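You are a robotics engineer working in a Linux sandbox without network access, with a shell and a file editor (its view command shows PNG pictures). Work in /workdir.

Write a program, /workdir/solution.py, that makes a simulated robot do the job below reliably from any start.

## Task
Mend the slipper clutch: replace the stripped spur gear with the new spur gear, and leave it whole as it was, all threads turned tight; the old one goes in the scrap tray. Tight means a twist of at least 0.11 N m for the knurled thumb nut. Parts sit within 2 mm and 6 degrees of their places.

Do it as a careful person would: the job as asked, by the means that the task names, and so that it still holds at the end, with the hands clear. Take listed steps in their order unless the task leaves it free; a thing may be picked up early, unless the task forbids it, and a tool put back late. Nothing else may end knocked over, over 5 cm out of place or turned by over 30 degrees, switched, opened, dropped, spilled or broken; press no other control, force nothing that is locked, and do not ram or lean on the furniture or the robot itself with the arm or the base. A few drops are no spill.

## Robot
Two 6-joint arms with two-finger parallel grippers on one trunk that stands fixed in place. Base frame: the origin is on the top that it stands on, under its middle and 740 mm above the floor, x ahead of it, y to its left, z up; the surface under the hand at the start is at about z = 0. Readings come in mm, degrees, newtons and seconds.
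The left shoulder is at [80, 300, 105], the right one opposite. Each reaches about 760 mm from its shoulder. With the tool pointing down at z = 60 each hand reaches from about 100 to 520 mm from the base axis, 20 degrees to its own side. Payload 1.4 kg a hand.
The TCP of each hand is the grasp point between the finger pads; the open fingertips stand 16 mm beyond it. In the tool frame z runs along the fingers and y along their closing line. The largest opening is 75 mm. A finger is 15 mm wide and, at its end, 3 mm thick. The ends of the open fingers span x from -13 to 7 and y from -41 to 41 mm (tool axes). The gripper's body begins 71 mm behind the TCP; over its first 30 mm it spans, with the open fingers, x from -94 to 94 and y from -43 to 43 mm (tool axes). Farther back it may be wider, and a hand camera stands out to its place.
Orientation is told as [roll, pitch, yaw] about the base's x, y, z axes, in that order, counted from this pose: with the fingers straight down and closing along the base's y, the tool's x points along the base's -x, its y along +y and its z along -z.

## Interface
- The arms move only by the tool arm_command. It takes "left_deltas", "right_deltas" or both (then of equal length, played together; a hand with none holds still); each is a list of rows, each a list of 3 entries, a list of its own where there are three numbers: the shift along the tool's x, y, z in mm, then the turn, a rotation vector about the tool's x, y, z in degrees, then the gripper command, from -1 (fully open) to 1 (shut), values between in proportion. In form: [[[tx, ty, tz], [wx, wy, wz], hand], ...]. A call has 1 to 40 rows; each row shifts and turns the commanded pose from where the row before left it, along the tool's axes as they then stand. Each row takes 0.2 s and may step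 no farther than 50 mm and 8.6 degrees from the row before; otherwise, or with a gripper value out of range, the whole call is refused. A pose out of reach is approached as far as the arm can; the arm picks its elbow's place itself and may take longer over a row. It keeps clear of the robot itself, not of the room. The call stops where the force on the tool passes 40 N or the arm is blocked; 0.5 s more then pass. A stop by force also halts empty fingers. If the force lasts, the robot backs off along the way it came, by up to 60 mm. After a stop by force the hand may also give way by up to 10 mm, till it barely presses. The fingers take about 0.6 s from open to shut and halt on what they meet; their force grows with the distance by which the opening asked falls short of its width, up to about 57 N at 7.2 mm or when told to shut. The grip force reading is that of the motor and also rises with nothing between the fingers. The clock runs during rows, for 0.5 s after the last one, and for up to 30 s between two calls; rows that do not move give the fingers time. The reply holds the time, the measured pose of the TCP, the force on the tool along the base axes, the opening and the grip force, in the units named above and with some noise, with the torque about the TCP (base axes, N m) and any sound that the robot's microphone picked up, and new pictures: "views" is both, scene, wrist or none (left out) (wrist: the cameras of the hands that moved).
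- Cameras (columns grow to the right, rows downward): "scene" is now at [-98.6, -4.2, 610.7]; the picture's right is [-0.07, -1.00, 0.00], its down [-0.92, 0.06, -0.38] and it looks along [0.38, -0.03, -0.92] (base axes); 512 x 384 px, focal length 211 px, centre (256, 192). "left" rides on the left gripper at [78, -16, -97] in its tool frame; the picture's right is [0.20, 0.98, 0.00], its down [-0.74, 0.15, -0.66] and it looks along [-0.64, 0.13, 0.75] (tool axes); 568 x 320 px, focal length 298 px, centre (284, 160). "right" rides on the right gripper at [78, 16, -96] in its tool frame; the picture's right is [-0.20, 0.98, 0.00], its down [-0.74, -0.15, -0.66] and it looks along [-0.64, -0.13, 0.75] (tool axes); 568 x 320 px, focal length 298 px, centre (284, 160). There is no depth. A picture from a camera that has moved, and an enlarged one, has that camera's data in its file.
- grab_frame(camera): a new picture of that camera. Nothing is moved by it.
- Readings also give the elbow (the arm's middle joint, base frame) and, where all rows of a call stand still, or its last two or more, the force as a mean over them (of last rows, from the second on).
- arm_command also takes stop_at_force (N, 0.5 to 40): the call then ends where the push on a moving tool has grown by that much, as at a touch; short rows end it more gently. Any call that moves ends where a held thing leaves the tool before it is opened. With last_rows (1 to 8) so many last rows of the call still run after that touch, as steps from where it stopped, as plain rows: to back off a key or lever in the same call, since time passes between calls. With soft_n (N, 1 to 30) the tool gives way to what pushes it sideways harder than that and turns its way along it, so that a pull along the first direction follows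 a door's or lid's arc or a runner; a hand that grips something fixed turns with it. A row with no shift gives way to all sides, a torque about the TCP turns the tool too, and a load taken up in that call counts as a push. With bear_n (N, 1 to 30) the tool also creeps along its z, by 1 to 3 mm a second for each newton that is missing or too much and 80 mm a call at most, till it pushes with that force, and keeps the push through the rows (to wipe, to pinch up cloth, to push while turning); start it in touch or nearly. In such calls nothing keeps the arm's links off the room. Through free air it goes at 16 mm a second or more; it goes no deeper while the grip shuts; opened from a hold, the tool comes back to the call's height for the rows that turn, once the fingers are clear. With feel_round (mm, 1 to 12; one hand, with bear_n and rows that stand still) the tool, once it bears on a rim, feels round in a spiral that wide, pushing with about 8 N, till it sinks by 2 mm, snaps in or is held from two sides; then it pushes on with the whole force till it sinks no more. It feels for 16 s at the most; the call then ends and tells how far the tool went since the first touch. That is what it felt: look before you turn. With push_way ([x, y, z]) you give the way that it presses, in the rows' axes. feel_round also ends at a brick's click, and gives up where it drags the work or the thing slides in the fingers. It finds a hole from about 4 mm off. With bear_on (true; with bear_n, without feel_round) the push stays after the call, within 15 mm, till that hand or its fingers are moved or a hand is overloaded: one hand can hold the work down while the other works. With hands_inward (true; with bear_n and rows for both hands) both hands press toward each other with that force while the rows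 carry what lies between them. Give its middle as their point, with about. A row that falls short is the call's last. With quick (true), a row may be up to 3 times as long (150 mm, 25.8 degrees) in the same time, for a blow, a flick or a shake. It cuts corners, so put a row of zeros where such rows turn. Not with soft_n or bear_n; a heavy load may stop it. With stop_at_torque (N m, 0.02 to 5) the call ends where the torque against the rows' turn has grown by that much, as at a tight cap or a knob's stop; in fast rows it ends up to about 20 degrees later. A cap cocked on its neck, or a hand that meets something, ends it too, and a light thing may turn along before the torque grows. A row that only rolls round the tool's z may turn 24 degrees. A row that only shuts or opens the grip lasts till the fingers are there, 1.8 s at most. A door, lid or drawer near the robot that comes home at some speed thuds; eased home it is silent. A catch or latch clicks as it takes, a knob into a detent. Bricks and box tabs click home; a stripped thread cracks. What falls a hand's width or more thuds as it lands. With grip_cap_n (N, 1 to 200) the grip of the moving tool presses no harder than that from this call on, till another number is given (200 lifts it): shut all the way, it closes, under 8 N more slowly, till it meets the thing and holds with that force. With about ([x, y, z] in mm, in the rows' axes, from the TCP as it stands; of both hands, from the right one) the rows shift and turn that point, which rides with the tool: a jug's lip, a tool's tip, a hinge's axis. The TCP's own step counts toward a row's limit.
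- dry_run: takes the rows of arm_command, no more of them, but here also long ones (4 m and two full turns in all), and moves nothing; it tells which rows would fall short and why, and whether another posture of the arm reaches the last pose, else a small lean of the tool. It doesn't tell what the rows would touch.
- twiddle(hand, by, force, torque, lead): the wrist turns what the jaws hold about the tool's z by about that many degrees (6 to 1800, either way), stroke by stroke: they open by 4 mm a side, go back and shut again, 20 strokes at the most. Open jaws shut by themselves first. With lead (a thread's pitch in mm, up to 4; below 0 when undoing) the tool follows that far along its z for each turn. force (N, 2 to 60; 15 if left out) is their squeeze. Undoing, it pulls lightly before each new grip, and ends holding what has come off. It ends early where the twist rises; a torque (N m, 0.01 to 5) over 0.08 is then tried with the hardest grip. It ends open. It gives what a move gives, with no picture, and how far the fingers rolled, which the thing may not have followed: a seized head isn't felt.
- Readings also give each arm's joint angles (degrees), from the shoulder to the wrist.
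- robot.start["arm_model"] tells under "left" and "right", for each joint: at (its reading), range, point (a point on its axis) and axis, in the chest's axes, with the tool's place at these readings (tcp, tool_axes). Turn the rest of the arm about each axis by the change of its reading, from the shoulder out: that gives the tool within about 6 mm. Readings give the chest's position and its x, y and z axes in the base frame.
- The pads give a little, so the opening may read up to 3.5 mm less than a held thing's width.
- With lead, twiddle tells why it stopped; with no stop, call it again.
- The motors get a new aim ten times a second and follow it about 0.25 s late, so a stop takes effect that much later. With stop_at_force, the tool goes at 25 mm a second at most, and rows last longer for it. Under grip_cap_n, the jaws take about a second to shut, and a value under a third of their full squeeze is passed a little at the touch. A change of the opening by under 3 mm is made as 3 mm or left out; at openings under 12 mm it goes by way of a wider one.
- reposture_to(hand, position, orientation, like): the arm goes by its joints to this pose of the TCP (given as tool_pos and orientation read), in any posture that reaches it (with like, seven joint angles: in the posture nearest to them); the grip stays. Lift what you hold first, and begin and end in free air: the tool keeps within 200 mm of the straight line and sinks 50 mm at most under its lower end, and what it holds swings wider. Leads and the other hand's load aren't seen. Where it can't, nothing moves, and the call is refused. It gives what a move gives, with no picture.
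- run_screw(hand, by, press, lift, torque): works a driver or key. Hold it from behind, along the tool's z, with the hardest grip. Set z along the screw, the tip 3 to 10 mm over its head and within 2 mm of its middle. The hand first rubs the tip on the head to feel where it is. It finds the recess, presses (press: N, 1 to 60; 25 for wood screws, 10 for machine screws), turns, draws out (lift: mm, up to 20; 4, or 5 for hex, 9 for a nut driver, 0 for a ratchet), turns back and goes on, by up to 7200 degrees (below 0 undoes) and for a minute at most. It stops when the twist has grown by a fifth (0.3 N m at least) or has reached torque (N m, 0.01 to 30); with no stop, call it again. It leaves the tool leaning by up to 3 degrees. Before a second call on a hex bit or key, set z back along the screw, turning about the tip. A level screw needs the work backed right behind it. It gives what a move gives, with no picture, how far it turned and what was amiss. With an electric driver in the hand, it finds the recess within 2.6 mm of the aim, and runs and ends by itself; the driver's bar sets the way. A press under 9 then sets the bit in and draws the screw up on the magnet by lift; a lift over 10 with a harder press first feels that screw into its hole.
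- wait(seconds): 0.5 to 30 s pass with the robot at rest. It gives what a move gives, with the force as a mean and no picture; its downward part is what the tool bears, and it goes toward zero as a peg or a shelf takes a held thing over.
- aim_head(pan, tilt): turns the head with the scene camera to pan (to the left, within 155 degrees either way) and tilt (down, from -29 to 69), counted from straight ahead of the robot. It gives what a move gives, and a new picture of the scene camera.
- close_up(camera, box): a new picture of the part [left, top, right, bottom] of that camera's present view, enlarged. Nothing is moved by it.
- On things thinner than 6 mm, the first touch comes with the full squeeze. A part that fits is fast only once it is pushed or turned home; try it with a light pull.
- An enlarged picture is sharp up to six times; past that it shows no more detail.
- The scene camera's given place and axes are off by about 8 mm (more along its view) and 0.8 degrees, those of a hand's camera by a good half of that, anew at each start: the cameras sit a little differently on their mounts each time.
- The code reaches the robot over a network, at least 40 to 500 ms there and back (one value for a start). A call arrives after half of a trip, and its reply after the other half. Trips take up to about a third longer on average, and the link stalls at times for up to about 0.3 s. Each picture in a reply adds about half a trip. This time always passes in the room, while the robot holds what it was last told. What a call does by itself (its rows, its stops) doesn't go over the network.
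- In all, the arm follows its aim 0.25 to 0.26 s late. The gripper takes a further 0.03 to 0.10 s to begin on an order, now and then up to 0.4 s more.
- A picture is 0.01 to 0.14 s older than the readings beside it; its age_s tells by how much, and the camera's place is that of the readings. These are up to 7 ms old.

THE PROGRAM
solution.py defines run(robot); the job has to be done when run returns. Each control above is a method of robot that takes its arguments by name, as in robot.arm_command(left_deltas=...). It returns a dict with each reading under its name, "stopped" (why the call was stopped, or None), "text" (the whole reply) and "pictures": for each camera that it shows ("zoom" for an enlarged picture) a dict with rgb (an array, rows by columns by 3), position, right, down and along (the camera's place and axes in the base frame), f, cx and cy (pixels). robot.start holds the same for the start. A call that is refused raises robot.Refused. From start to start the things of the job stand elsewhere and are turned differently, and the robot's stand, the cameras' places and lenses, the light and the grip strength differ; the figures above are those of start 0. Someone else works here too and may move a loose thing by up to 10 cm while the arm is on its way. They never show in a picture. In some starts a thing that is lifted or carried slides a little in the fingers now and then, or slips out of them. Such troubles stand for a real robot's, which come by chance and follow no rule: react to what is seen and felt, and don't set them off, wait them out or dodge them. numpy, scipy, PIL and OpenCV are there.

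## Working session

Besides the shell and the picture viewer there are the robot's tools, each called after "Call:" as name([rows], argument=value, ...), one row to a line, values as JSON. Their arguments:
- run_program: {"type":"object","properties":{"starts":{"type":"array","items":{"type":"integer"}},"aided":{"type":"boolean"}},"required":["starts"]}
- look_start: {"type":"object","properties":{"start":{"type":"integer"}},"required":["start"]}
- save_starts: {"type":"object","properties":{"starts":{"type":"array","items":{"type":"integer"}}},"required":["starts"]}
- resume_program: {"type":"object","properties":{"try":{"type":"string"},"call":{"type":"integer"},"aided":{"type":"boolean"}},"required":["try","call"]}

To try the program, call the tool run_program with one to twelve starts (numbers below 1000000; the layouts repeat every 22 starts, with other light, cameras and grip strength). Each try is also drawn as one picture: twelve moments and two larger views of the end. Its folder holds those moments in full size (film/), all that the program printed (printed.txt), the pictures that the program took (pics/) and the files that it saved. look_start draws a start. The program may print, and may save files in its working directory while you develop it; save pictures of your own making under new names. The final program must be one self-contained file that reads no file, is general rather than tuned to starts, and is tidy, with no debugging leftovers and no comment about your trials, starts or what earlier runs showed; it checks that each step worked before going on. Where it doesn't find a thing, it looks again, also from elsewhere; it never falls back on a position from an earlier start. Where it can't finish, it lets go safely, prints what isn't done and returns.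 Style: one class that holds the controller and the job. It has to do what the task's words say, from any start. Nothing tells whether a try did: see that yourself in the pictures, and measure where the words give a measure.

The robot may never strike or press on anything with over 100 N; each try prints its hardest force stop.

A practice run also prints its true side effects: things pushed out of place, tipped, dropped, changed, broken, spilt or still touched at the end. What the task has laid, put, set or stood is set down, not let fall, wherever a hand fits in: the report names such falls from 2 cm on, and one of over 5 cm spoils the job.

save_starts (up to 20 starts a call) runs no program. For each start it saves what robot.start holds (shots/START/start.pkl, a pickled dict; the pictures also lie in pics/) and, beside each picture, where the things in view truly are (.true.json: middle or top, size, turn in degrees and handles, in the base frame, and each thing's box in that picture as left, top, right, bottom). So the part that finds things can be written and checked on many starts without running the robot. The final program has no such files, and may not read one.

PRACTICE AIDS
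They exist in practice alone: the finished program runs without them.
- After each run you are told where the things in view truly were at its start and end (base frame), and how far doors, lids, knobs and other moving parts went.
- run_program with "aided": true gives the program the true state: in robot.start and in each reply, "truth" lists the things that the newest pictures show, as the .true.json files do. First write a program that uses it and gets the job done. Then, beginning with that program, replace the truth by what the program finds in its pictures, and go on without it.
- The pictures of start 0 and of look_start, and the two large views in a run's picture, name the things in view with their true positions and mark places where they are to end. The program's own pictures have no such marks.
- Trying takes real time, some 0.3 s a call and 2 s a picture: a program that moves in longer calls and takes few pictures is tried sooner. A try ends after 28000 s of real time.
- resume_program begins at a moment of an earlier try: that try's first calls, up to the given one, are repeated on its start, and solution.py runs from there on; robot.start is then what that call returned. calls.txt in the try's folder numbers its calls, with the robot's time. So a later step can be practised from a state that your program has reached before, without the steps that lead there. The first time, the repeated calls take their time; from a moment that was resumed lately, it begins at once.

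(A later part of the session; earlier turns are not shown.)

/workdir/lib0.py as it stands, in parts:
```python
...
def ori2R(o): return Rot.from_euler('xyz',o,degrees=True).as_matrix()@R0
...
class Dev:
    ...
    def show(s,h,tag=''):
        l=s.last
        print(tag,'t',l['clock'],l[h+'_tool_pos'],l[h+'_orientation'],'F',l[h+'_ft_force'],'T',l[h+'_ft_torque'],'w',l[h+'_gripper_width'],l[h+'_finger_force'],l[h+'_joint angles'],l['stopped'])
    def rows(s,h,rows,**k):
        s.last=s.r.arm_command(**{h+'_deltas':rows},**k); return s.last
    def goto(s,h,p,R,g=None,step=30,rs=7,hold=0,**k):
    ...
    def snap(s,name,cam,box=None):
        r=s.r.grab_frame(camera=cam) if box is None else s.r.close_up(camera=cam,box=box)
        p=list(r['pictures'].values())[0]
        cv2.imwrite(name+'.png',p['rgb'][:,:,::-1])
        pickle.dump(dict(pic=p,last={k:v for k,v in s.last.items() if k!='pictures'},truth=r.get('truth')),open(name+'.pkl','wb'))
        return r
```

```bash
cd /workdir; cat > lay.py <<'EOF'
import json,numpy as np
def truth(s):
    t=json.load(open(f'shots/{s}/pics/000_scene.true.json'))
    return {x['name']:x for x in t['things'] if 'centre' in x}
if __name__=='__main__':
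  for s in range(22):
    T=truth(s); c=np.array(T['gear cover']['centre'][:2]); g=np.array(T['new spur gear']['centre'][:2]); b=np.array(T['peg block']['centre'][:2])
    tr=np.array(T['scrap tray']['centre'][:2]) if 'scrap tray' in T else np.array([7,-148])
    L=T['leaflet']; a=np.radians(L['yaw']); n=np.array([-np.sin(a),np.cos(a)])
    out=f'{s:2d} leaf {abs((c-np.array(L["centre"][:2]))@n)-96:.0f} '
    for h,B in (('R',np.array([60,-300])),('L',np.array([60,300]))):
        out+=h+' '+' '.join(f'{nm}{np.linalg.norm(p-B):4.0f}/{np.degrees(np.arctan2(*(p-B)[::-1])):4.0f}' for nm,p in (('c',c),('t',tr),('g',g),('p1',b),('p2',2*b-g)))+' | '
    print(out)
EOF
python3 lay.py
```

```text
 0 leaf 128 R c 322/  68 t 161/ 109 g 641/  57 p1 590/  58 p2 538/  59 | L c 326/ -68 t 451/ -97 g 352/ -10 p1 330/ -18 p2 314/ -27 | 
 1 leaf 159 R c 307/  32 t 407/  -2 g 194/  90 p1 166/  76 p2 152/  57 | L c 508/ -59 t 734/ -56 g 406/ -90 p1 441/ -85 p2 479/ -80 | 
 2 leaf 137 R c 276/  20 t 415/ -11 g 330/  68 p1 286/  63 p2 244/  56 | L c 570/ -63 t 794/ -59 g 317/ -67 p1 368/ -69 p2 420/ -71 | 
 3 leaf 121 R c 322/  24 t 444/  -6 g 332/  82 p1 312/  73 p2 299/  64 | L c 556/ -58 t 783/ -56 g 275/ -80 p1 314/ -74 p2 356/ -68 | 
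 4 leaf 143 R c 300/  42 t 372/   4 g 473/  80 p1 424/  78 p2 375/  75 | L c 459/ -61 t 685/ -57 g 158/ -58 p1 207/ -64 p2 257/ -68 | 
 5 leaf 96 R c 322/  68 t 161/ 109 g 553/  79 p1 506/  82 p2 461/  85 | L c 326/ -68 t 451/ -97 g 119/ -28 p1 124/ -53 p2 147/ -73 | 
 6 leaf 179 R c 258/  30 t 374/  -7 g 365/  80 p1 344/  72 p2 330/  64 | L c 522/ -65 t 745/ -60 g 248/ -75 p1 291/ -69 p2 337/ -65 | 
 7 leaf 127 R c 322/  24 t 444/  -6 g 346/  71 p1 305/  65 p2 268/  58 | L c 556/ -58 t 783/ -56 g 295/ -68 p1 347/ -68 p2 399/ -69 | 
 8 leaf 117 R c 322/  24 t 444/  -6 g 179/  82 p1 144/  69 p2 121/  49 | L c 556/ -58 t 783/ -56 g 424/ -87 p1 469/ -84 p2 515/ -81 | 
 9 leaf 187 R c 322/  24 t 444/  -6 g 234/  73 p1 190/  66 p2 151/  54 | L c 556/ -58 t 783/ -56 g 382/ -80 p1 434/ -80 p2 486/ -79 | 
10 leaf 102 R c 322/  24 t 444/  -6 g 146/  54 p1 130/  34 p2 134/  12 | L c 556/ -58 t 783/ -56 g 488/ -80 p1 538/ -78 p2 588/ -77 | 
11 leaf 166 R c 322/  68 t 161/ 109 g 566/  65 p1 539/  70 p2 517/  75 | L c 326/ -68 t 451/ -97 g 253/ -20 p1 208/ -27 p2 168/ -37 | 
12 leaf 178 R c 276/  20 t 415/ -11 g 174/  91 p1 149/  75 p2 139/  55 | L c 570/ -63 t 794/ -59 g 426/ -91 p1 458/ -85 p2 493/ -81 | 
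13 leaf 179 R c 276/  20 t 415/ -11 g 364/  70 p1 321/  65 p2 282/  58 | L c 570/ -63 t 794/ -59 g 288/ -64 p1 339/ -66 p2 391/ -67 | 
14 leaf 140 R c 322/  24 t 444/  -6 g 357/  71 p1 343/  63 p2 338/  54 | L c 556/ -58 t 783/ -56 g 288/ -66 p1 335/ -62 p2 383/ -59 | 
15 leaf 189 R c 322/  24 t 444/  -6 g 369/  72 p1 369/  64 p2 375/  56 | L c 556/ -58 t 783/ -56 g 276/ -65 p1 316/ -59 p2 359/ -54 | 
16 leaf 187 R c 322/  68 t 161/ 109 g 607/  54 p1 555/  54 p2 502/  53 | L c 326/ -68 t 451/ -97 g 369/ -17 p1 361/ -25 p2 360/ -33 | 
17 leaf 134 R c 322/  24 t 444/  -6 g 159/  75 p1 129/  59 p2 115/  35 | L c 556/ -58 t 783/ -56 g 448/ -85 p1 495/ -82 p2 542/ -80 | 
18 leaf 152 R c 322/  68 t 161/ 109 g 601/  65 p1 562/  68 p2 525/  72 | L c 326/ -68 t 451/ -97 g 264/ -12 p1 225/ -21 p2 193/ -32 | 
19 leaf 189 R c 258/  30 t 374/  -7 g 383/  79 p1 359/  71 p2 342/  63 | L c 522/ -65 t 745/ -60 g 237/ -71 p1 284/ -66 p2 333/ -62 | 
20 leaf 203 R c 322/  24 t 444/  -6 g 155/  56 p1 129/  37 p2 122/  13 | L c 556/ -58 t 783/ -56 g 480/ -80 p1 532/ -79 p2 584/ -78 | 
21 leaf 101 R c 322/  68 t 161/ 109 g 549/  80 p1 497/  80 p2 444/  80 | L c 326/ -68 t 451/ -97 g 111/ -32 p1 141/ -52 p2 182/ -64 | 
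```

```bash
cd /workdir; cat > mk.sh <<'EOF'
#!/bin/bash
cat lib0.py > solution.py; cat >> solution.py
EOF
chmod +x mk.sh; cat > show.py <<'EOF'
import sys,cv2,numpy as np
# show.py dir cols name... -> tmp/a.png
d=sys.argv[1]; cols=int(sys.argv[2]); ims=[]
for n in sys.argv[3:]:
    im=cv2.imread(f'{d}/{n}.png' if not n.endswith('.png') else f'{d}/{n}')
    if im is None: print('missing',n); continue
    g=min(2.5,130/im.mean()); im=cv2.convertScaleAbs(im,alpha=g)
    c=np.zeros((384 if '384' in sys.argv[0] else im.shape[0],568,3),np.uint8); c[:im.shape[0],:im.shape[1]]=im[:,:568]
    cv2.putText(c,n[-18:],(3,14),0,0.5,(0,255,255),1); ims.append(c)
H=max(i.shape[0] for i in ims); ims=[np.pad(i,((0,H-i.shape[0]),(0,0),(0,0))) for i in ims]
while len(ims)%cols: ims.append(ims[0]*0)
cv2.imwrite('/workdir/tmp/a.png',np.vstack([np.hstack(ims[i:i+cols]) for i in range(0,len(ims),cols)]))
EOF
./mk.sh <<'EOF'
def run(robot):
    d=Dev(robot); h='right'
    d.goto(h,[350,-230,152],ori2R([0,0,0]))
    i=0
    for p,y in [((330,-160,158),45),((300,-160,158),45),((300,-160,158),0),((300,-130,158),0),((300,-120,158),-45),((320,-136,158),-45),((320,-136,145),-45)]:
        for k in range(2): d.goto(h,p,ori2R([0,0,y]))
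        d.show(h); d.snap(f'v{i}',h); i+=1
    d.snap('s','scene',[200,60,340,165])
    d.goto(h,(320,-136,100),ori2R([0,0,-45]),step=10,stop_at_force=10); d.show(h); d.snap('g0',h)
    r=d.rows(h,[[[0,0,0],[0,0,0],1]],grip_cap_n=20); d.g[h]=1; d.show(h); d.snap('g1',h)
    for k in range(4):
        r=d.rows(h,[[[0,0,-3.5],[0,0,0],1]]*4); d.show(h); print([l for l in r['text'].split('\n') if not l.startswith(('left','right_','chest','head'))])
    d.snap('g2',h);r=d.snap('s2','scene',[200,60,340,165])
    for t in r['truth']: print(t)
EOF
```

```text
(no output)
```

Call:
run_program(starts=[1], aided=true)

```text
start 1: the program ran to its end; ended at 28 s after 33 calls; force stops 0; side effects: sl cover is still touched; picture: runs/005_start1/film.png
truly, at the start (base frame, mm): new spur gear middle [60.0, -106.0, 24.0], turned -39.0 degrees; gear cover middle [320.0, -136.0, 92.0], turned -45.0 degrees; scrap tray top [467.0, -311.0, 4.0], turned -45.0 degrees; scrap tray middle [467.0, -311.0, 13.0], turned -45.0 degrees; leaflet middle [509.0, 35.0, 133.0], turned -48.0 degrees; peg block middle [101.0, -139.0, 13.0], turned -39.0 degrees
truly, at the end (base frame, mm): new spur gear middle [60.0, -106.0, 24.0], turned -39.0 degrees; slipper plate middle [315.0, -131.0, 86.0], turned -45.0 degrees; gear cover middle [319.0, -136.0, 148.0], turned -45.0 degrees; stripped spur gear middle [315.0, -131.0, 76.0], turned -45.0 degrees; scrap tray top [467.0, -311.0, 4.0], turned -45.0 degrees; leaflet middle [509.0, 35.0, 133.0], turned -48.0 degrees; peg block middle [101.0, -139.0, 13.0], turned -39.0 degrees; scrap tray middle [467.0, -311.0, 13.0], turned -45.0 degrees
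24.5, 11.1, 0.0, 85.0, 84.1, 90.0, 69.3] None
 t 17.1 [319.7, -135.7, 145.1] [0.3, -0.1, -45.1] F [2.7, 0.9, 1.1] T [0.05, 0.04, 0.0] w 75.0 0.1 [24.6, 10.3, 0.0, 88.7, 80.7, 90.0, 69.7] None
 t 19.8 [319.2, -135.9, 100.5] [-0.3, -0.2, -44.9] F [1.6, 0.7, 1.8] T [0.02, 0.01, 0.02] w 75.0 0.1 [24.8, 10.7, 0.0, 98.4, 71.1, 90.3, 69.6] None
 t 22.3 [321.6, -135.7, 100.3] [0.2, 0.0, -45.2] F [1.1, 1.3, 0.5] T [-0.07, 0.01, -0.02] w 51.3 16.4 [24.4, 10.8, 0.0, 98.4, 70.6, 89.9, 69.6] None
 t 23.9 [320.7, -136.0, 114.3] [-0.1, 0.1, -45.0] F [-0.7, -0.2, -2.6] T [0.0, 0.01, 0.0] w 51.3 15.7 [24.5, 10.7, 0.0, 95.3, 74.1, 89.9, 69.5] None
['clock: 23.9', "right joints allow a turn about the tool's z of: [40.0, -200.0]", 'heard: pop']
 t 25.3 [320.7, -135.6, 128.4] [0.0, 0.1, -44.9] F [-0.7, -0.9, -1.1] T [0.03, 0.0, -0.03] w 51.3 15.9 [24.6, 10.7, 0.0, 92.2, 77.2, 89.9, 69.5] None
['clock: 25.3', "right joints allow a turn about the tool's z of: [40.0, -200.0]"]
 t 26.7 [320.2, -135.7, 142.1] [-0.1, 0.1, -45.0] F [-0.7, 1.0, -0.7] T [0.01, -0.05, -0.01] w 51.3 16.5 [24.5, 10.8, 0.0, 88.9, 80.5, 89.9, 69.5] None
['clock: 26.7', "right joints allow a turn about the tool's z of: [40.0, -200.0]"]
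 t 28.1 [321.1, -135.2, 156.1] [-0.1, 0.1, -45.0] F [-3.3, -0.6, -2.0] T [0.03, -0.01, -0.01] w 51.3 16.6 [24.5, 11.3, 0.0, 85.1, 83.7, 89.9, 69.5] None
['clock: 28.1', "right joints allow a turn about the tool's z of: [40.0, -200.0]"]
{'name': 'new spur gear', 'centre': [60.0, -106.0, 24.0], 'size': [43.0, 43.0, 8.0], 'yaw': -39.0, 'tilt': 0, 'foot_top_z': [20.0, 28.0]}
{'name': 'slipper plate', 'centre': [315.0, -131.0, 86.0], 'size': [34.0, 34.0, 12.0], 'yaw': -45.0, 'tilt': 0, 'foot_top_z': [80.0, 92.0]}
{'name': 'gear cover', 'centre': [319.0, -136.0, 148.0], 'size': [68.0, 53.0, 58.0], 'yaw': -45.0, 'tilt': 0, 'foot_top_z': [119.0, 178.0]}
{'name': 'stripped spur gear', 'centre': [315.0, -131.0, 76.0], 'size': [43.0, 43.0, 8.0], 'yaw': -45.0, 'tilt': 0, 'foot_top_z': [72.0, 80.0]}
{'name': 'scrap tray', 'top': [467.0, -311.0, 4.0], 'size': [124.0, 94.0], 'yaw': -45.0}
{'name': 'leaflet', 'centre': [509.0, 35.0, 133.0], 'size': [420.0, 193.0, 265.0], 'yaw': -48.0, 'tilt': 0, 'foot_top_z': [0.0, 265.0]}
{'name': 'peg block', 'centre': [101.0, -139.0, 13.0], 'size': [170.0, 64.0, 25.0], 'yaw': -39.0, 'tilt': 0, 'foot_top_z': [0.0, 25.0]}
{'name': 'scrap tray', 'centre': [467.0, -311.0, 13.0], 'size': [130.0, 100.0, 25.0], 'yaw': -45.0, 'tilt': 0, 'foot_top_z': [0.0, 25.0]}
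```

```bash
cd /workdir; python3 show.py runs/005_start1 3 v0 v1 v2 v3 v4 v5 v6 g0 g1 g2 s s2; tail -5 runs/005_start1/calls.txt
```

```text
29 25.3 s arm_command
30 26.7 s arm_command
31 28.1 s arm_command
32 28.2 s grab_frame
33 28.3 s close_up
```

View /workdir/tmp/a.png

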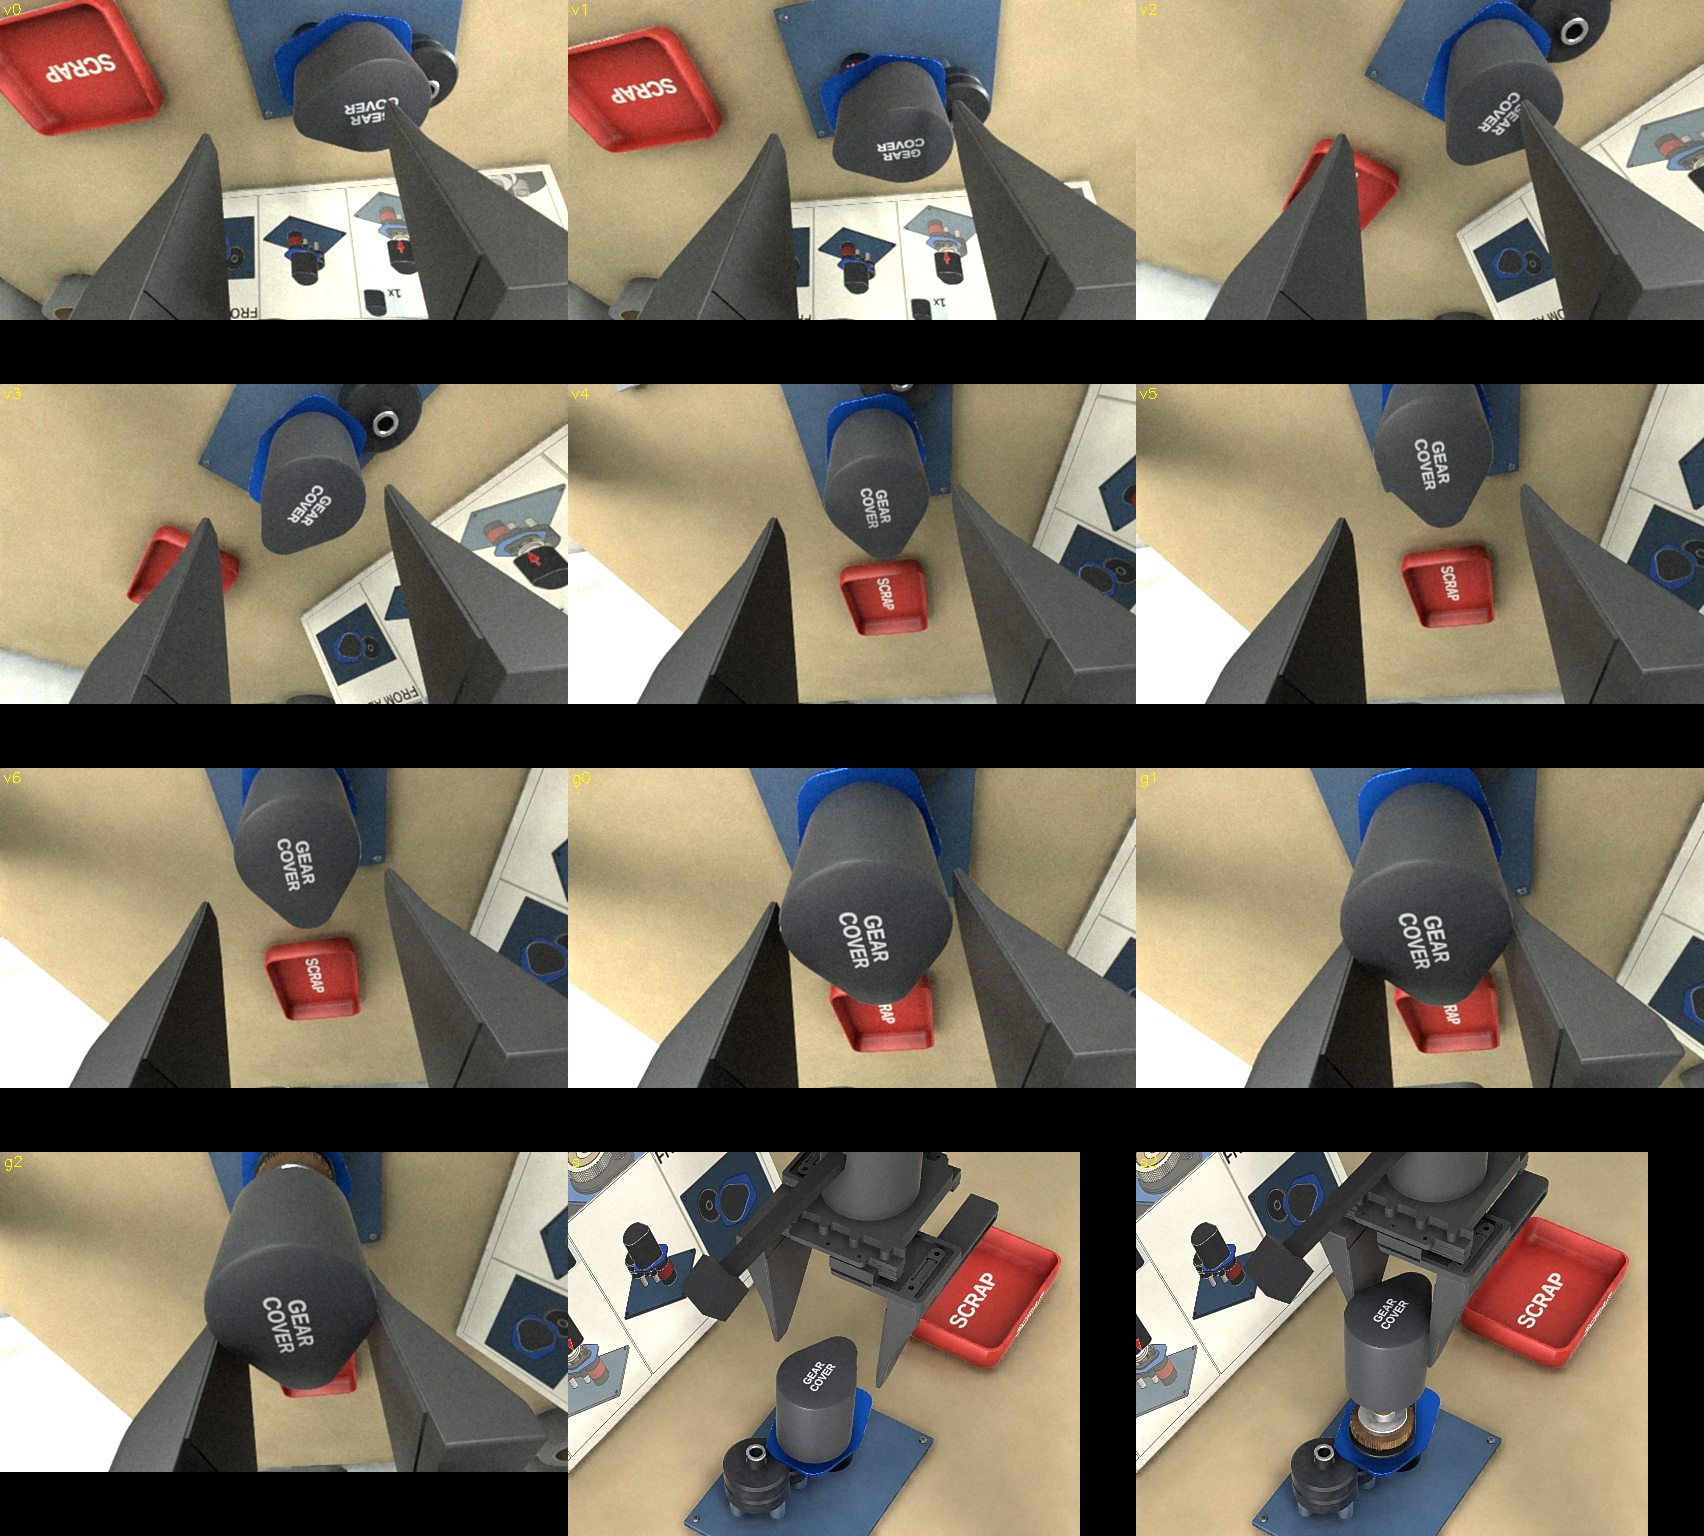

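```bash
cd /workdir; cat >> lib0.py <<'EOF'
def proj(p,X):
    d=np.array(X,float)-p['position']; z=d@p['along']
    return np.array([p['cx']+p['f']*(d@p['right'])/z,p['cy']+p['f']*(d@p['down'])/z])
def zoom_at(d,name,h,X,w=160):
    r=d.snap(name,h); p=r['pictures'][h]; u,v=proj(p,X); H,W=p['rgb'].shape[:2]; hh=w*H/W
    u=np.clip(u,w/2,W-w/2); v=np.clip(v,hh/2,H-hh/2)
    return d.snap(name+'z',h,[int(u-w/2),int(v-hh/2),int(u+w/2),int(v+hh/2)])
def extra(r): return [l for l in r['text'].split('\n') if not l.startswith(('left','right_','chest','head','clock','right joints'))]
EOF
./mk.sh <<'EOF'
def run(robot):
    d=Dev(robot); h='right'
    d.last=robot.wait(seconds=0.5); d.g[h]=1
    d.goto(h,(320,-136,166),ori2R([0,0,-45]))
    d.goto(h,(270,-300,166),ori2R([0,0,-45]))
    d.goto(h,(270,-300,50),ori2R([0,0,-45]));d.show(h)
    d.goto(h,(270,-300,30),ori2R([0,0,-45]),step=5,stop_at_force=4);d.show(h)
    d.rows(h,[[[0,0,0],[0,0,0],-1]]); d.g[h]=-1
    d.goto(h,(270,-300,150),ori2R([0,0,-45]));d.show(h)
    i=0
    for p,y,pt in [((315,-131,158),45,0),((315,-131,138),45,0),((295,-151,130),45,0),((290,-156,110),45,-25),((285,-131,135),0,0),((290,-106,135),-45,0),((335,-151,158),45,15)]:
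        for k in range(2): d.goto(h,p,ori2R([0,0,y])@Rot.from_euler('y',pt,degrees=True).as_matrix())
        d.show(h); r=zoom_at(d,f'v{i}',h,(315,-131,95),220); i+=1
    for t in r['truth']: print(t)
    d.goto(h,(330,-260,150),ori2R([0,0,0]))
    d.snap('s','scene',[230,105,315,169])
EOF
```

```text
(no output)
```

Call:
resume_program(try="runs/005_start1", call=33, aided=true)

```text
start 1: the program ran to its end; ended at 59 s after 37 calls; force stops 0; side effects: none; picture: runs/006_start1/film.png
truly, at the start (base frame, mm): new spur gear middle [60.0, -106.0, 24.0], turned -39.0 degrees; gear cover middle [320.0, -136.0, 92.0], turned -45.0 degrees; scrap tray top [467.0, -311.0, 4.0], turned -45.0 degrees; scrap tray middle [467.0, -311.0, 13.0], turned -45.0 degrees; leaflet middle [509.0, 35.0, 133.0], turned -48.0 degrees; peg block middle [101.0, -139.0, 13.0], turned -39.0 degrees
truly, at the end (base frame, mm): new spur gear middle [60.0, -106.0, 24.0], turned -39.0 degrees; slipper plate middle [315.0, -131.0, 86.0], turned -45.0 degrees; slipper spring middle [315.0, -131.0, 99.0], turned -45.0 degrees; knurled thumb nut middle [315.0, -131.0, 111.0], turned -45.0 degrees; gear cover middle [263.0, -296.0, 29.0], turned -45.0 degrees; stripped spur gear middle [315.0, -131.0, 76.0], turned -45.0 degrees; scrap tray top [467.0, -311.0, 4.0], turned -45.0 degrees; scrap tray middle [467.0, -311.0, 13.0], turned -45.0 degrees; peg block middle [101.0, -139.0, 13.0], turned -39.0 degrees; leaflet middle [509.0, 35.0, 133.0], turned -48.0 degrees
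 F [-1.0, 0.7, -1.3] T [-0.01, -0.05, -0.03] w 75.0 0.1 [-7.2, -6.1, 0.0, 104.9, 81.3, 90.0, 37.7] None
 t 41.4 [315.4, -131.0, 158.4] [-0.1, 0.1, 45.1] F [-1.2, -1.2, -1.0] T [-0.02, 0.02, -0.01] w 75.0 0.1 [35.0, 17.8, 0.0, 76.3, 85.9, 90.2, -10.1] None
 t 43.2 [315.2, -131.5, 137.6] [0.1, 0.2, 45.1] F [-0.1, -0.2, 0.3] T [-0.04, -0.02, -0.02] w 75.0 0.0 [34.9, 17.3, 0.0, 81.8, 81.1, 90.0, -10.2] None
 t 45.1 [295.5, -151.0, 129.4] [-0.1, -0.1, 45.0] F [1.5, 1.6, 0.5] T [0.03, 0.05, -0.03] w 75.0 0.2 [34.1, 10.6, 0.0, 91.9, 77.3, 90.1, -10.9] None
 t 47.6 [289.9, -156.4, 109.5] [-0.1, -24.8, 45.2] F [-0.9, -0.6, -0.6] T [-0.02, 0.0, 0.01] w 75.0 0.1 [30.4, -13.1, 0.0, 120.5, 48.6, 84.0, -13.5] None
 t 50.9 [285.1, -131.0, 135.2] [0.1, 0.2, -0.3] F [1.4, 0.5, 0.8] T [-0.02, 0.01, 0.01] w 75.0 0.1 [32.0, 10.0, 0.0, 91.4, 78.7, 89.9, 32.3] None
 t 53.9 [290.3, -106.1, 135.2] [-0.1, -0.1, -45.0] F [0.7, 1.0, -0.9] T [0.01, 0.01, 0.0] w 75.0 0.1 [31.9, 7.8, 0.0, 93.9, 78.3, 90.1, 76.9] None
 t 56.8 [308.3, -124.7, 142.2] [-2.6, 5.6, -8.0] F [-1.4, -2.1, -0.6] T [0.02, -0.02, -0.01] w 75.0 0.1 [29.5, 20.2, 0.0, 78.1, 87.7, 88.7, 37.3] None
{'name': 'new spur gear', 'centre': [60.0, -106.0, 24.0], 'size': [43.0, 43.0, 8.0], 'yaw': -39.0, 'tilt': 0, 'foot_top_z': [20.0, 28.0]}
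{'name': 'slipper plate', 'centre': [315.0, -131.0, 86.0], 'size': [34.0, 34.0, 12.0], 'yaw': -45.0, 'tilt': 0, 'foot_top_z': [80.0, 92.0]}
{'name': 'slipper spring', 'centre': [315.0, -131.0, 99.0], 'size': [13.0, 13.0, 14.0], 'yaw': -45.0, 'tilt': 0, 'foot_top_z': [92.0, 106.0]}
{'name': 'knurled thumb nut', 'centre': [315.0, -131.0, 111.0], 'size': [20.0, 20.0, 10.0], 'yaw': -45.0, 'tilt': 0, 'foot_top_z': [106.0, 116.0]}
{'name': 'gear cover', 'centre': [263.0, -296.0, 29.0], 'size': [68.0, 53.0, 58.0], 'yaw': -45.0, 'tilt': 0, 'foot_top_z': [0.0, 58.0]}
{'name': 'stripped spur gear', 'centre': [315.0, -131.0, 76.0], 'size': [43.0, 43.0, 8.0], 'yaw': -45.0, 'tilt': 0, 'foot_top_z': [72.0, 80.0]}
{'name': 'scrap tray', 'top': [467.0, -311.0, 4.0], 'size': [124.0, 94.0], 'yaw': -45.0}
{'name': 'peg block', 'centre': [101.0, -139.0, 13.0], 'size': [170.0, 64.0, 25.0], 'yaw': -39.0, 'tilt': 0, 'foot_top_z': [0.0, 25.0]}
{'name': 'leaflet', 'centre': [509.0, 35.0, 133.0], 'size': [420.0, 193.0, 265.0], 'yaw': -48.0, 'tilt': 0, 'foot_top_z': [0.0, 265.0]}
{'name': 'scrap tray', 'centre': [467.0, -311.0, 13.0], 'size': [130.0, 100.0, 25.0], 'yaw': -45.0, 'tilt': 0, 'foot_top_z': [0.0, 25.0]}
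```

```bash
cd /workdir; python3 show.py runs/006_start1 3 v0 v0z v1z v2 v2z v3z v4z v5z s; head -5 runs/006_start1/printed.txt; cat runs/006_start1/calls.txt | sed -n '1p;30,40p;$p'
```

```text
 t 33.4 [269.3, -298.2, 51.3] [0.0, -0.2, -44.8] F [1.6, -0.9, -0.5] T [-0.01, 0.05, 0.0] w 51.3 15.8 [-6.9, -4.1, 0.0, 125.5, 58.4, 90.1, 38.0] None
 t 35.1 [267.9, -298.4, 36.5] [0.2, 0.4, -45.3] F [0.5, -0.1, 0.1] T [0.0, -0.01, 0.07] w 51.0 15.7 [-7.4, -2.9, 0.0, 128.1, 54.9, 89.6, 37.9] stopped in row 5 (right hand): the force on the tool changed by as much as was asked; the commanded pose now lies on the row's line, as far along as the tool got
 t 37.4 [270.0, -299.3, 149.2] [-0.1, 0.1, -44.9] F [-1.0, 0.7, -1.3] T [-0.01, -0.05, -0.03] w 75.0 0.1 [-7.2, -6.1, 0.0, 104.9, 81.3, 90.0, 37.7] None
 t 41.4 [315.4, -131.0, 158.4] [-0.1, 0.1, 45.1] F [-1.2, -1.2, -1.0] T [-0.02, 0.02, -0.01] w 75.0 0.1 [35.0, 17.8, 0.0, 76.3, 85.9, 90.2, -10.1] None
 t 43.2 [315.2, -131.5, 137.6] [0.1, 0.2, 45.1] F [-0.1, -0.2, 0.3] T [-0.04, -0.02, -0.02] w 75.0 0.0 [34.9, 17.3, 0.0, 81.8, 81.1, 90.0, -10.2] None
1 1.4 s arm_command
30 26.7 s arm_command
31 28.1 s arm_command
32 28.2 s grab_frame
33 28.3 s close_up
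34 29.5 s wait
35 30.2 s arm_command
36 32.0 s arm_command
37 33.4 s arm_command
38 35.1 s arm_command
39 36.0 s arm_command
40 37.4 s arm_command
70 58.8 s close_up
```

View /workdir/tmp/a.png

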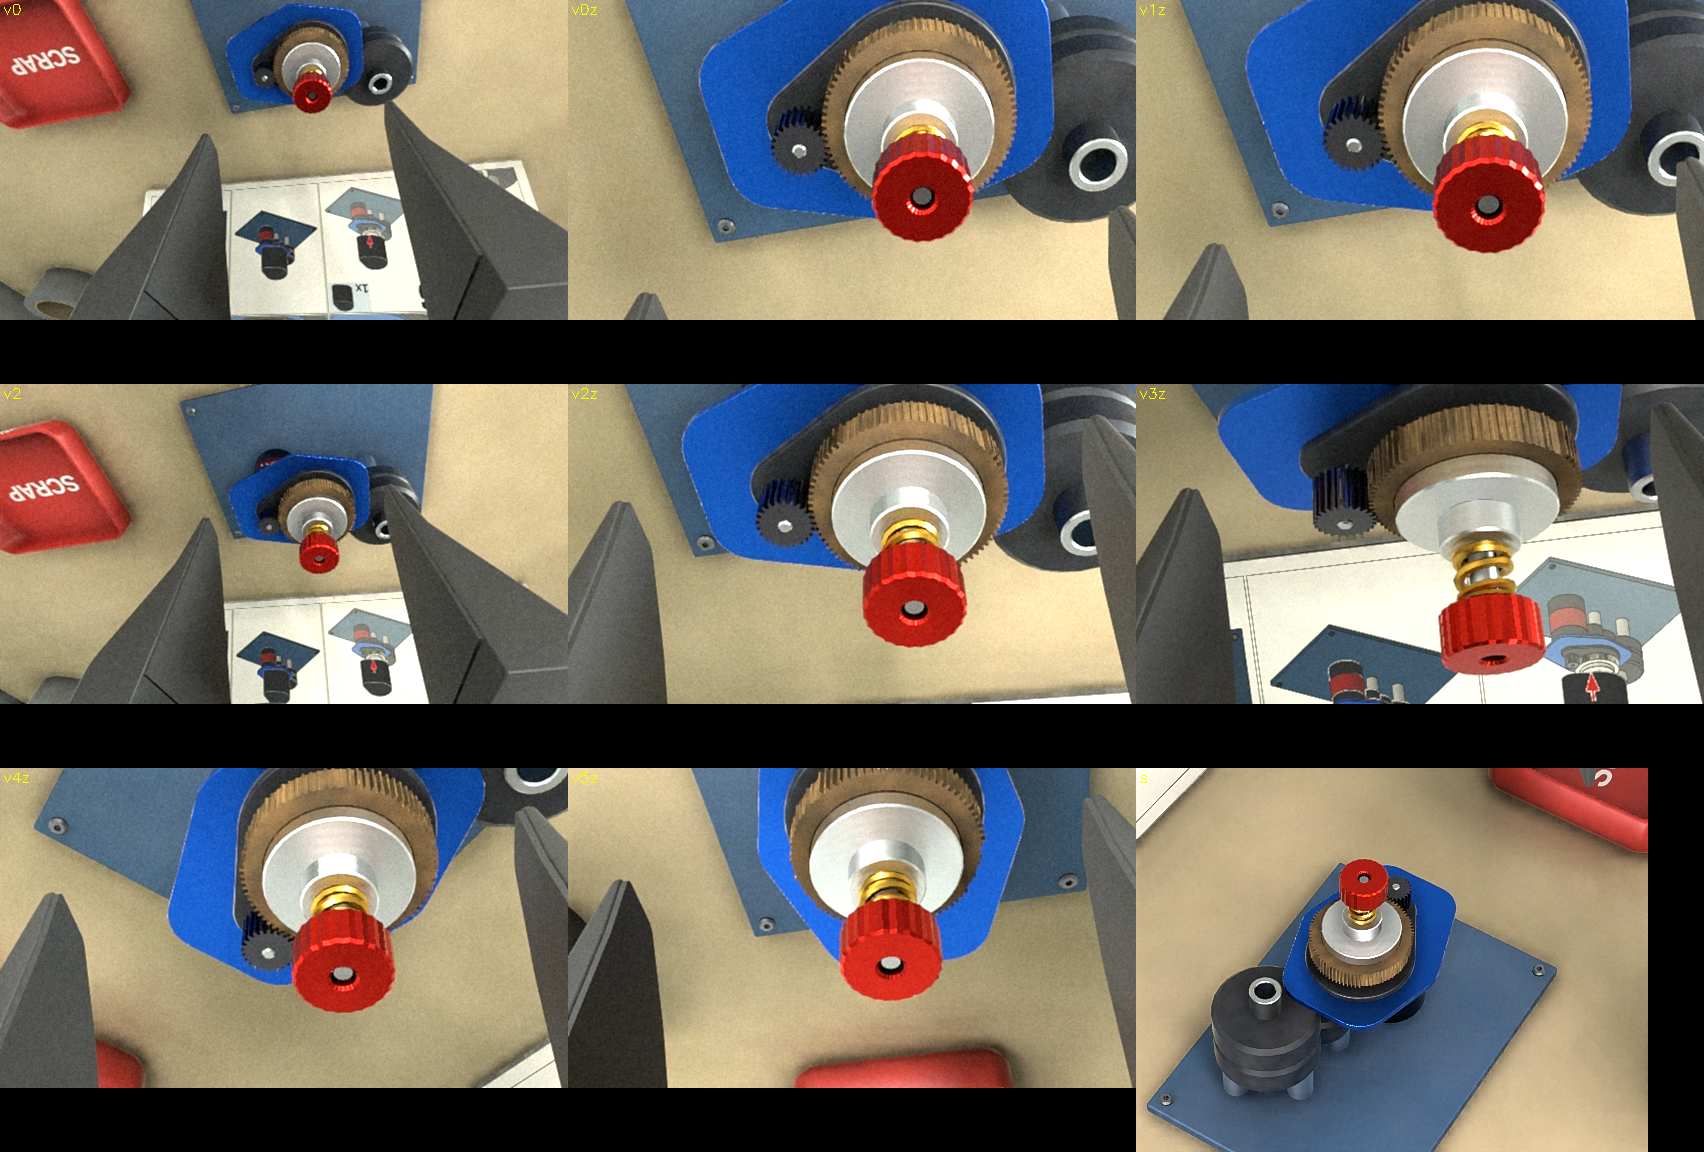

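```bash
cd /workdir; cat > t1.py <<'EOF'
import pickle,numpy as np,cv2
from lib0 import *
np.set_printoptions(precision=1,suppress=True,linewidth=150)
def ray(p,u,v):
    d=p['along']+p['right']*(u-p['cx'])/p['f']+p['down']*(v-p['cy'])/p['f']; return d/np.linalg.norm(d)
for n,uv in [('v0z',(922-568,197)),('v1z',(1489-1136,204)),('v2z',(914-568,608-384)),('v4z',(343,973-768)),('v5z',(891-568,962-768))]:
    D=pickle.load(open(f'runs/006_start1/{n}.pkl','rb'));p=D['pic']
    d=ray(p,*uv); print(n,p['position']+d*(114-p['position'][2])/d[2],p['f'],p['cx'],p['cy'],D['last']['right_tool_pos'])
# finger tips in the tool frame
D=pickle.load(open(f'runs/006_start1/v2.pkl','rb'));p=D['pic'];R=ori2R(D['last']['right_orientation']);t=np.array(D['last']['right_tool_pos'])
c=R.T@(p['position']-t);print(c, R.T@p['right'],R.T@p['along'])
for uv in [(206,134),(390,102)]:
    d=R.T@ray(p,*uv);print(c+d*(16-c[2])/d[2])
for s in range(26):
    D=pickle.load(open(f'shots/{s}/start.pkl','rb'))
    o=[]
    for h in ('left','right'):
        p=D['pictures'][h];R=ori2R(D[h+'_orientation']);t=np.array(D[h+'_tool_pos'])
        o+=list(R.T@(p['position']-t))+list(100*R.T@p['along'])
    if s<8:print(np.array(o))
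ims=[]
for s in range(16):
    D=pickle.load(open(f'shots/{s}/start.pkl','rb'))
    im=D['pictures']['right']['rgb'][:,:,::-1]; ims.append(cv2.convertScaleAbs(im,alpha=1.5)[60:220,150:470])
cv2.imwrite('tmp/a.png',np.vstack([np.hstack(ims[i:i+4]) for i in range(0,16,4)]))
EOF
python3 t1.py
```

```text
v0z [ 305.8 -120.2  114. ] 767.7 281.4 361.3 [315.4, -131.0, 158.4]
v1z [ 306.8 -121.8  114. ] 767.7 281.4 312.3 [315.2, -131.5, 137.6]
v2z [ 309.  -120.5  114. ] 767.7 255.6 185.8 [295.5, -151.0, 129.4]
v4z [ 313.4 -119.1  114. ] 767.7 255.6 193.5 [285.1, -131.0, 135.2]
v5z [ 317.  -120.8  114. ] 767.7 255.6 180.6 [290.3, -106.1, 135.2]
[ 78.1  16.  -96.9] [-0.2  1.   0. ] [-0.6 -0.1  0.8]
[  5.3 -36.3  16. ]
[ 5.3 47.4 16. ]
[ 78.5 -16.3 -96.1 -64.1  13.4  75.5  78.   15.9 -96.6 -64.2 -13.2  75.6]
[ 78.7 -16.  -96.  -64.2  13.2  75.5  77.6  16.2 -96.6 -64.2 -13.5  75.5]
[ 77.5 -16.3 -96.1 -64.2  13.4  75.5  79.   15.9 -96.6 -64.2 -13.2  75.5]
[ 78.9 -16.  -96.2 -64.3  13.4  75.4  77.7  16.  -96.7 -64.3 -13.4  75.4]
[ 79.1 -16.  -95.9 -64.4  13.5  75.3  77.2  16.2 -96.6 -64.4 -13.1  75.4]
[ 78.5 -15.7 -96.  -64.2  13.3  75.5  76.7  15.5 -95.5 -64.2 -13.4  75.5]
[ 77.9 -16.6 -96.1 -64.5  13.4  75.3  78.3  16.8 -96.4 -64.5 -13.2  75.2]
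[ 77.9 -16.7 -96.  -64.2  13.4  75.5  78.4  16.9 -96.7 -64.2 -13.3  75.5]
```

View /workdir/tmp/a.png

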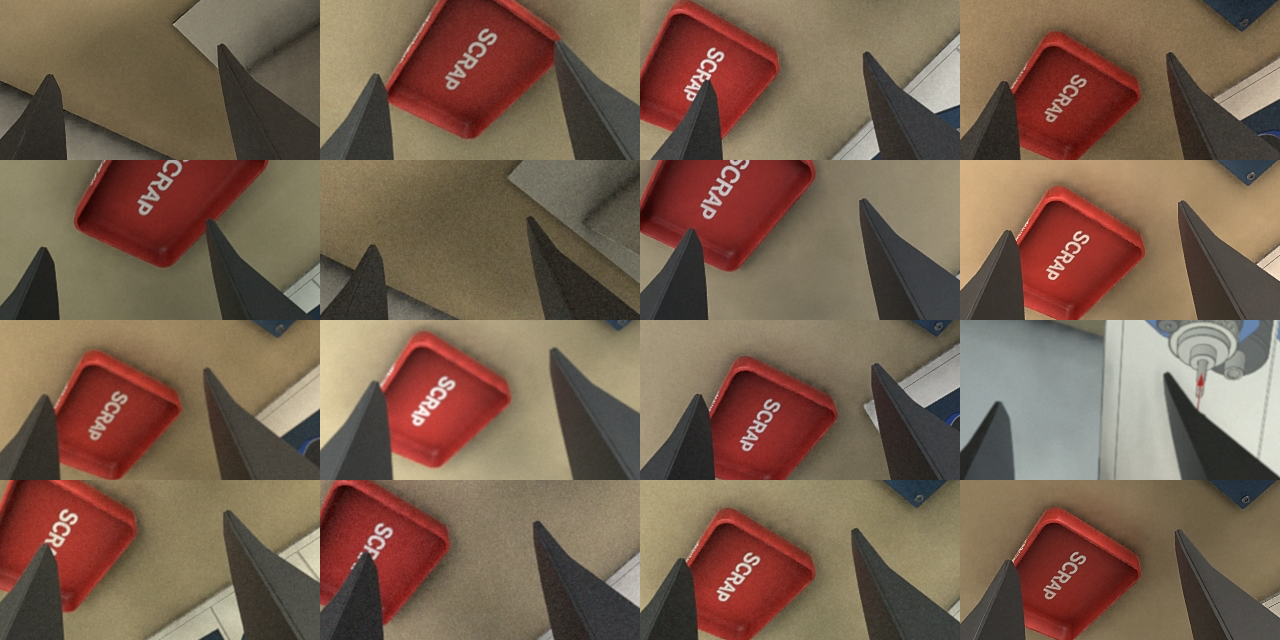

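```bash
cd /workdir; ./mk.sh <<'EOF'
def run(robot):
    d=Dev(robot)
    famA=any(t['name']=='gear cover' and t['yaw']<-100 for t in robot.start['truth'])
    for h in ('right','left'):
        if h=='right': p,y=((150,-480,110),-100) if famA else ((230,-330,100),-10)
        else: p,y=((160,120,130),-100) if famA else ((240,230,100),-10)
        if h=='right' and famA: d.goto(h,(250,-400,140),ori2R([0,0,-40]))
        d.goto(h,p,ori2R([0,0,y])@Rot.from_euler('y',10,degrees=True).as_matrix()); d.show(h)
        for g,n in ((-1,75),(0,37),(1,0)):
            d.rows(h,[[[0,0,0],[0,0,0],g]]*4); d.show(h)
            d.snap(f'{h}{n}z',h,[150,70,420,222])
            if n==75: d.snap(f'{h}{n}',h)
    d.snap('s','scene')
EOF
```

```text
(no output)
```

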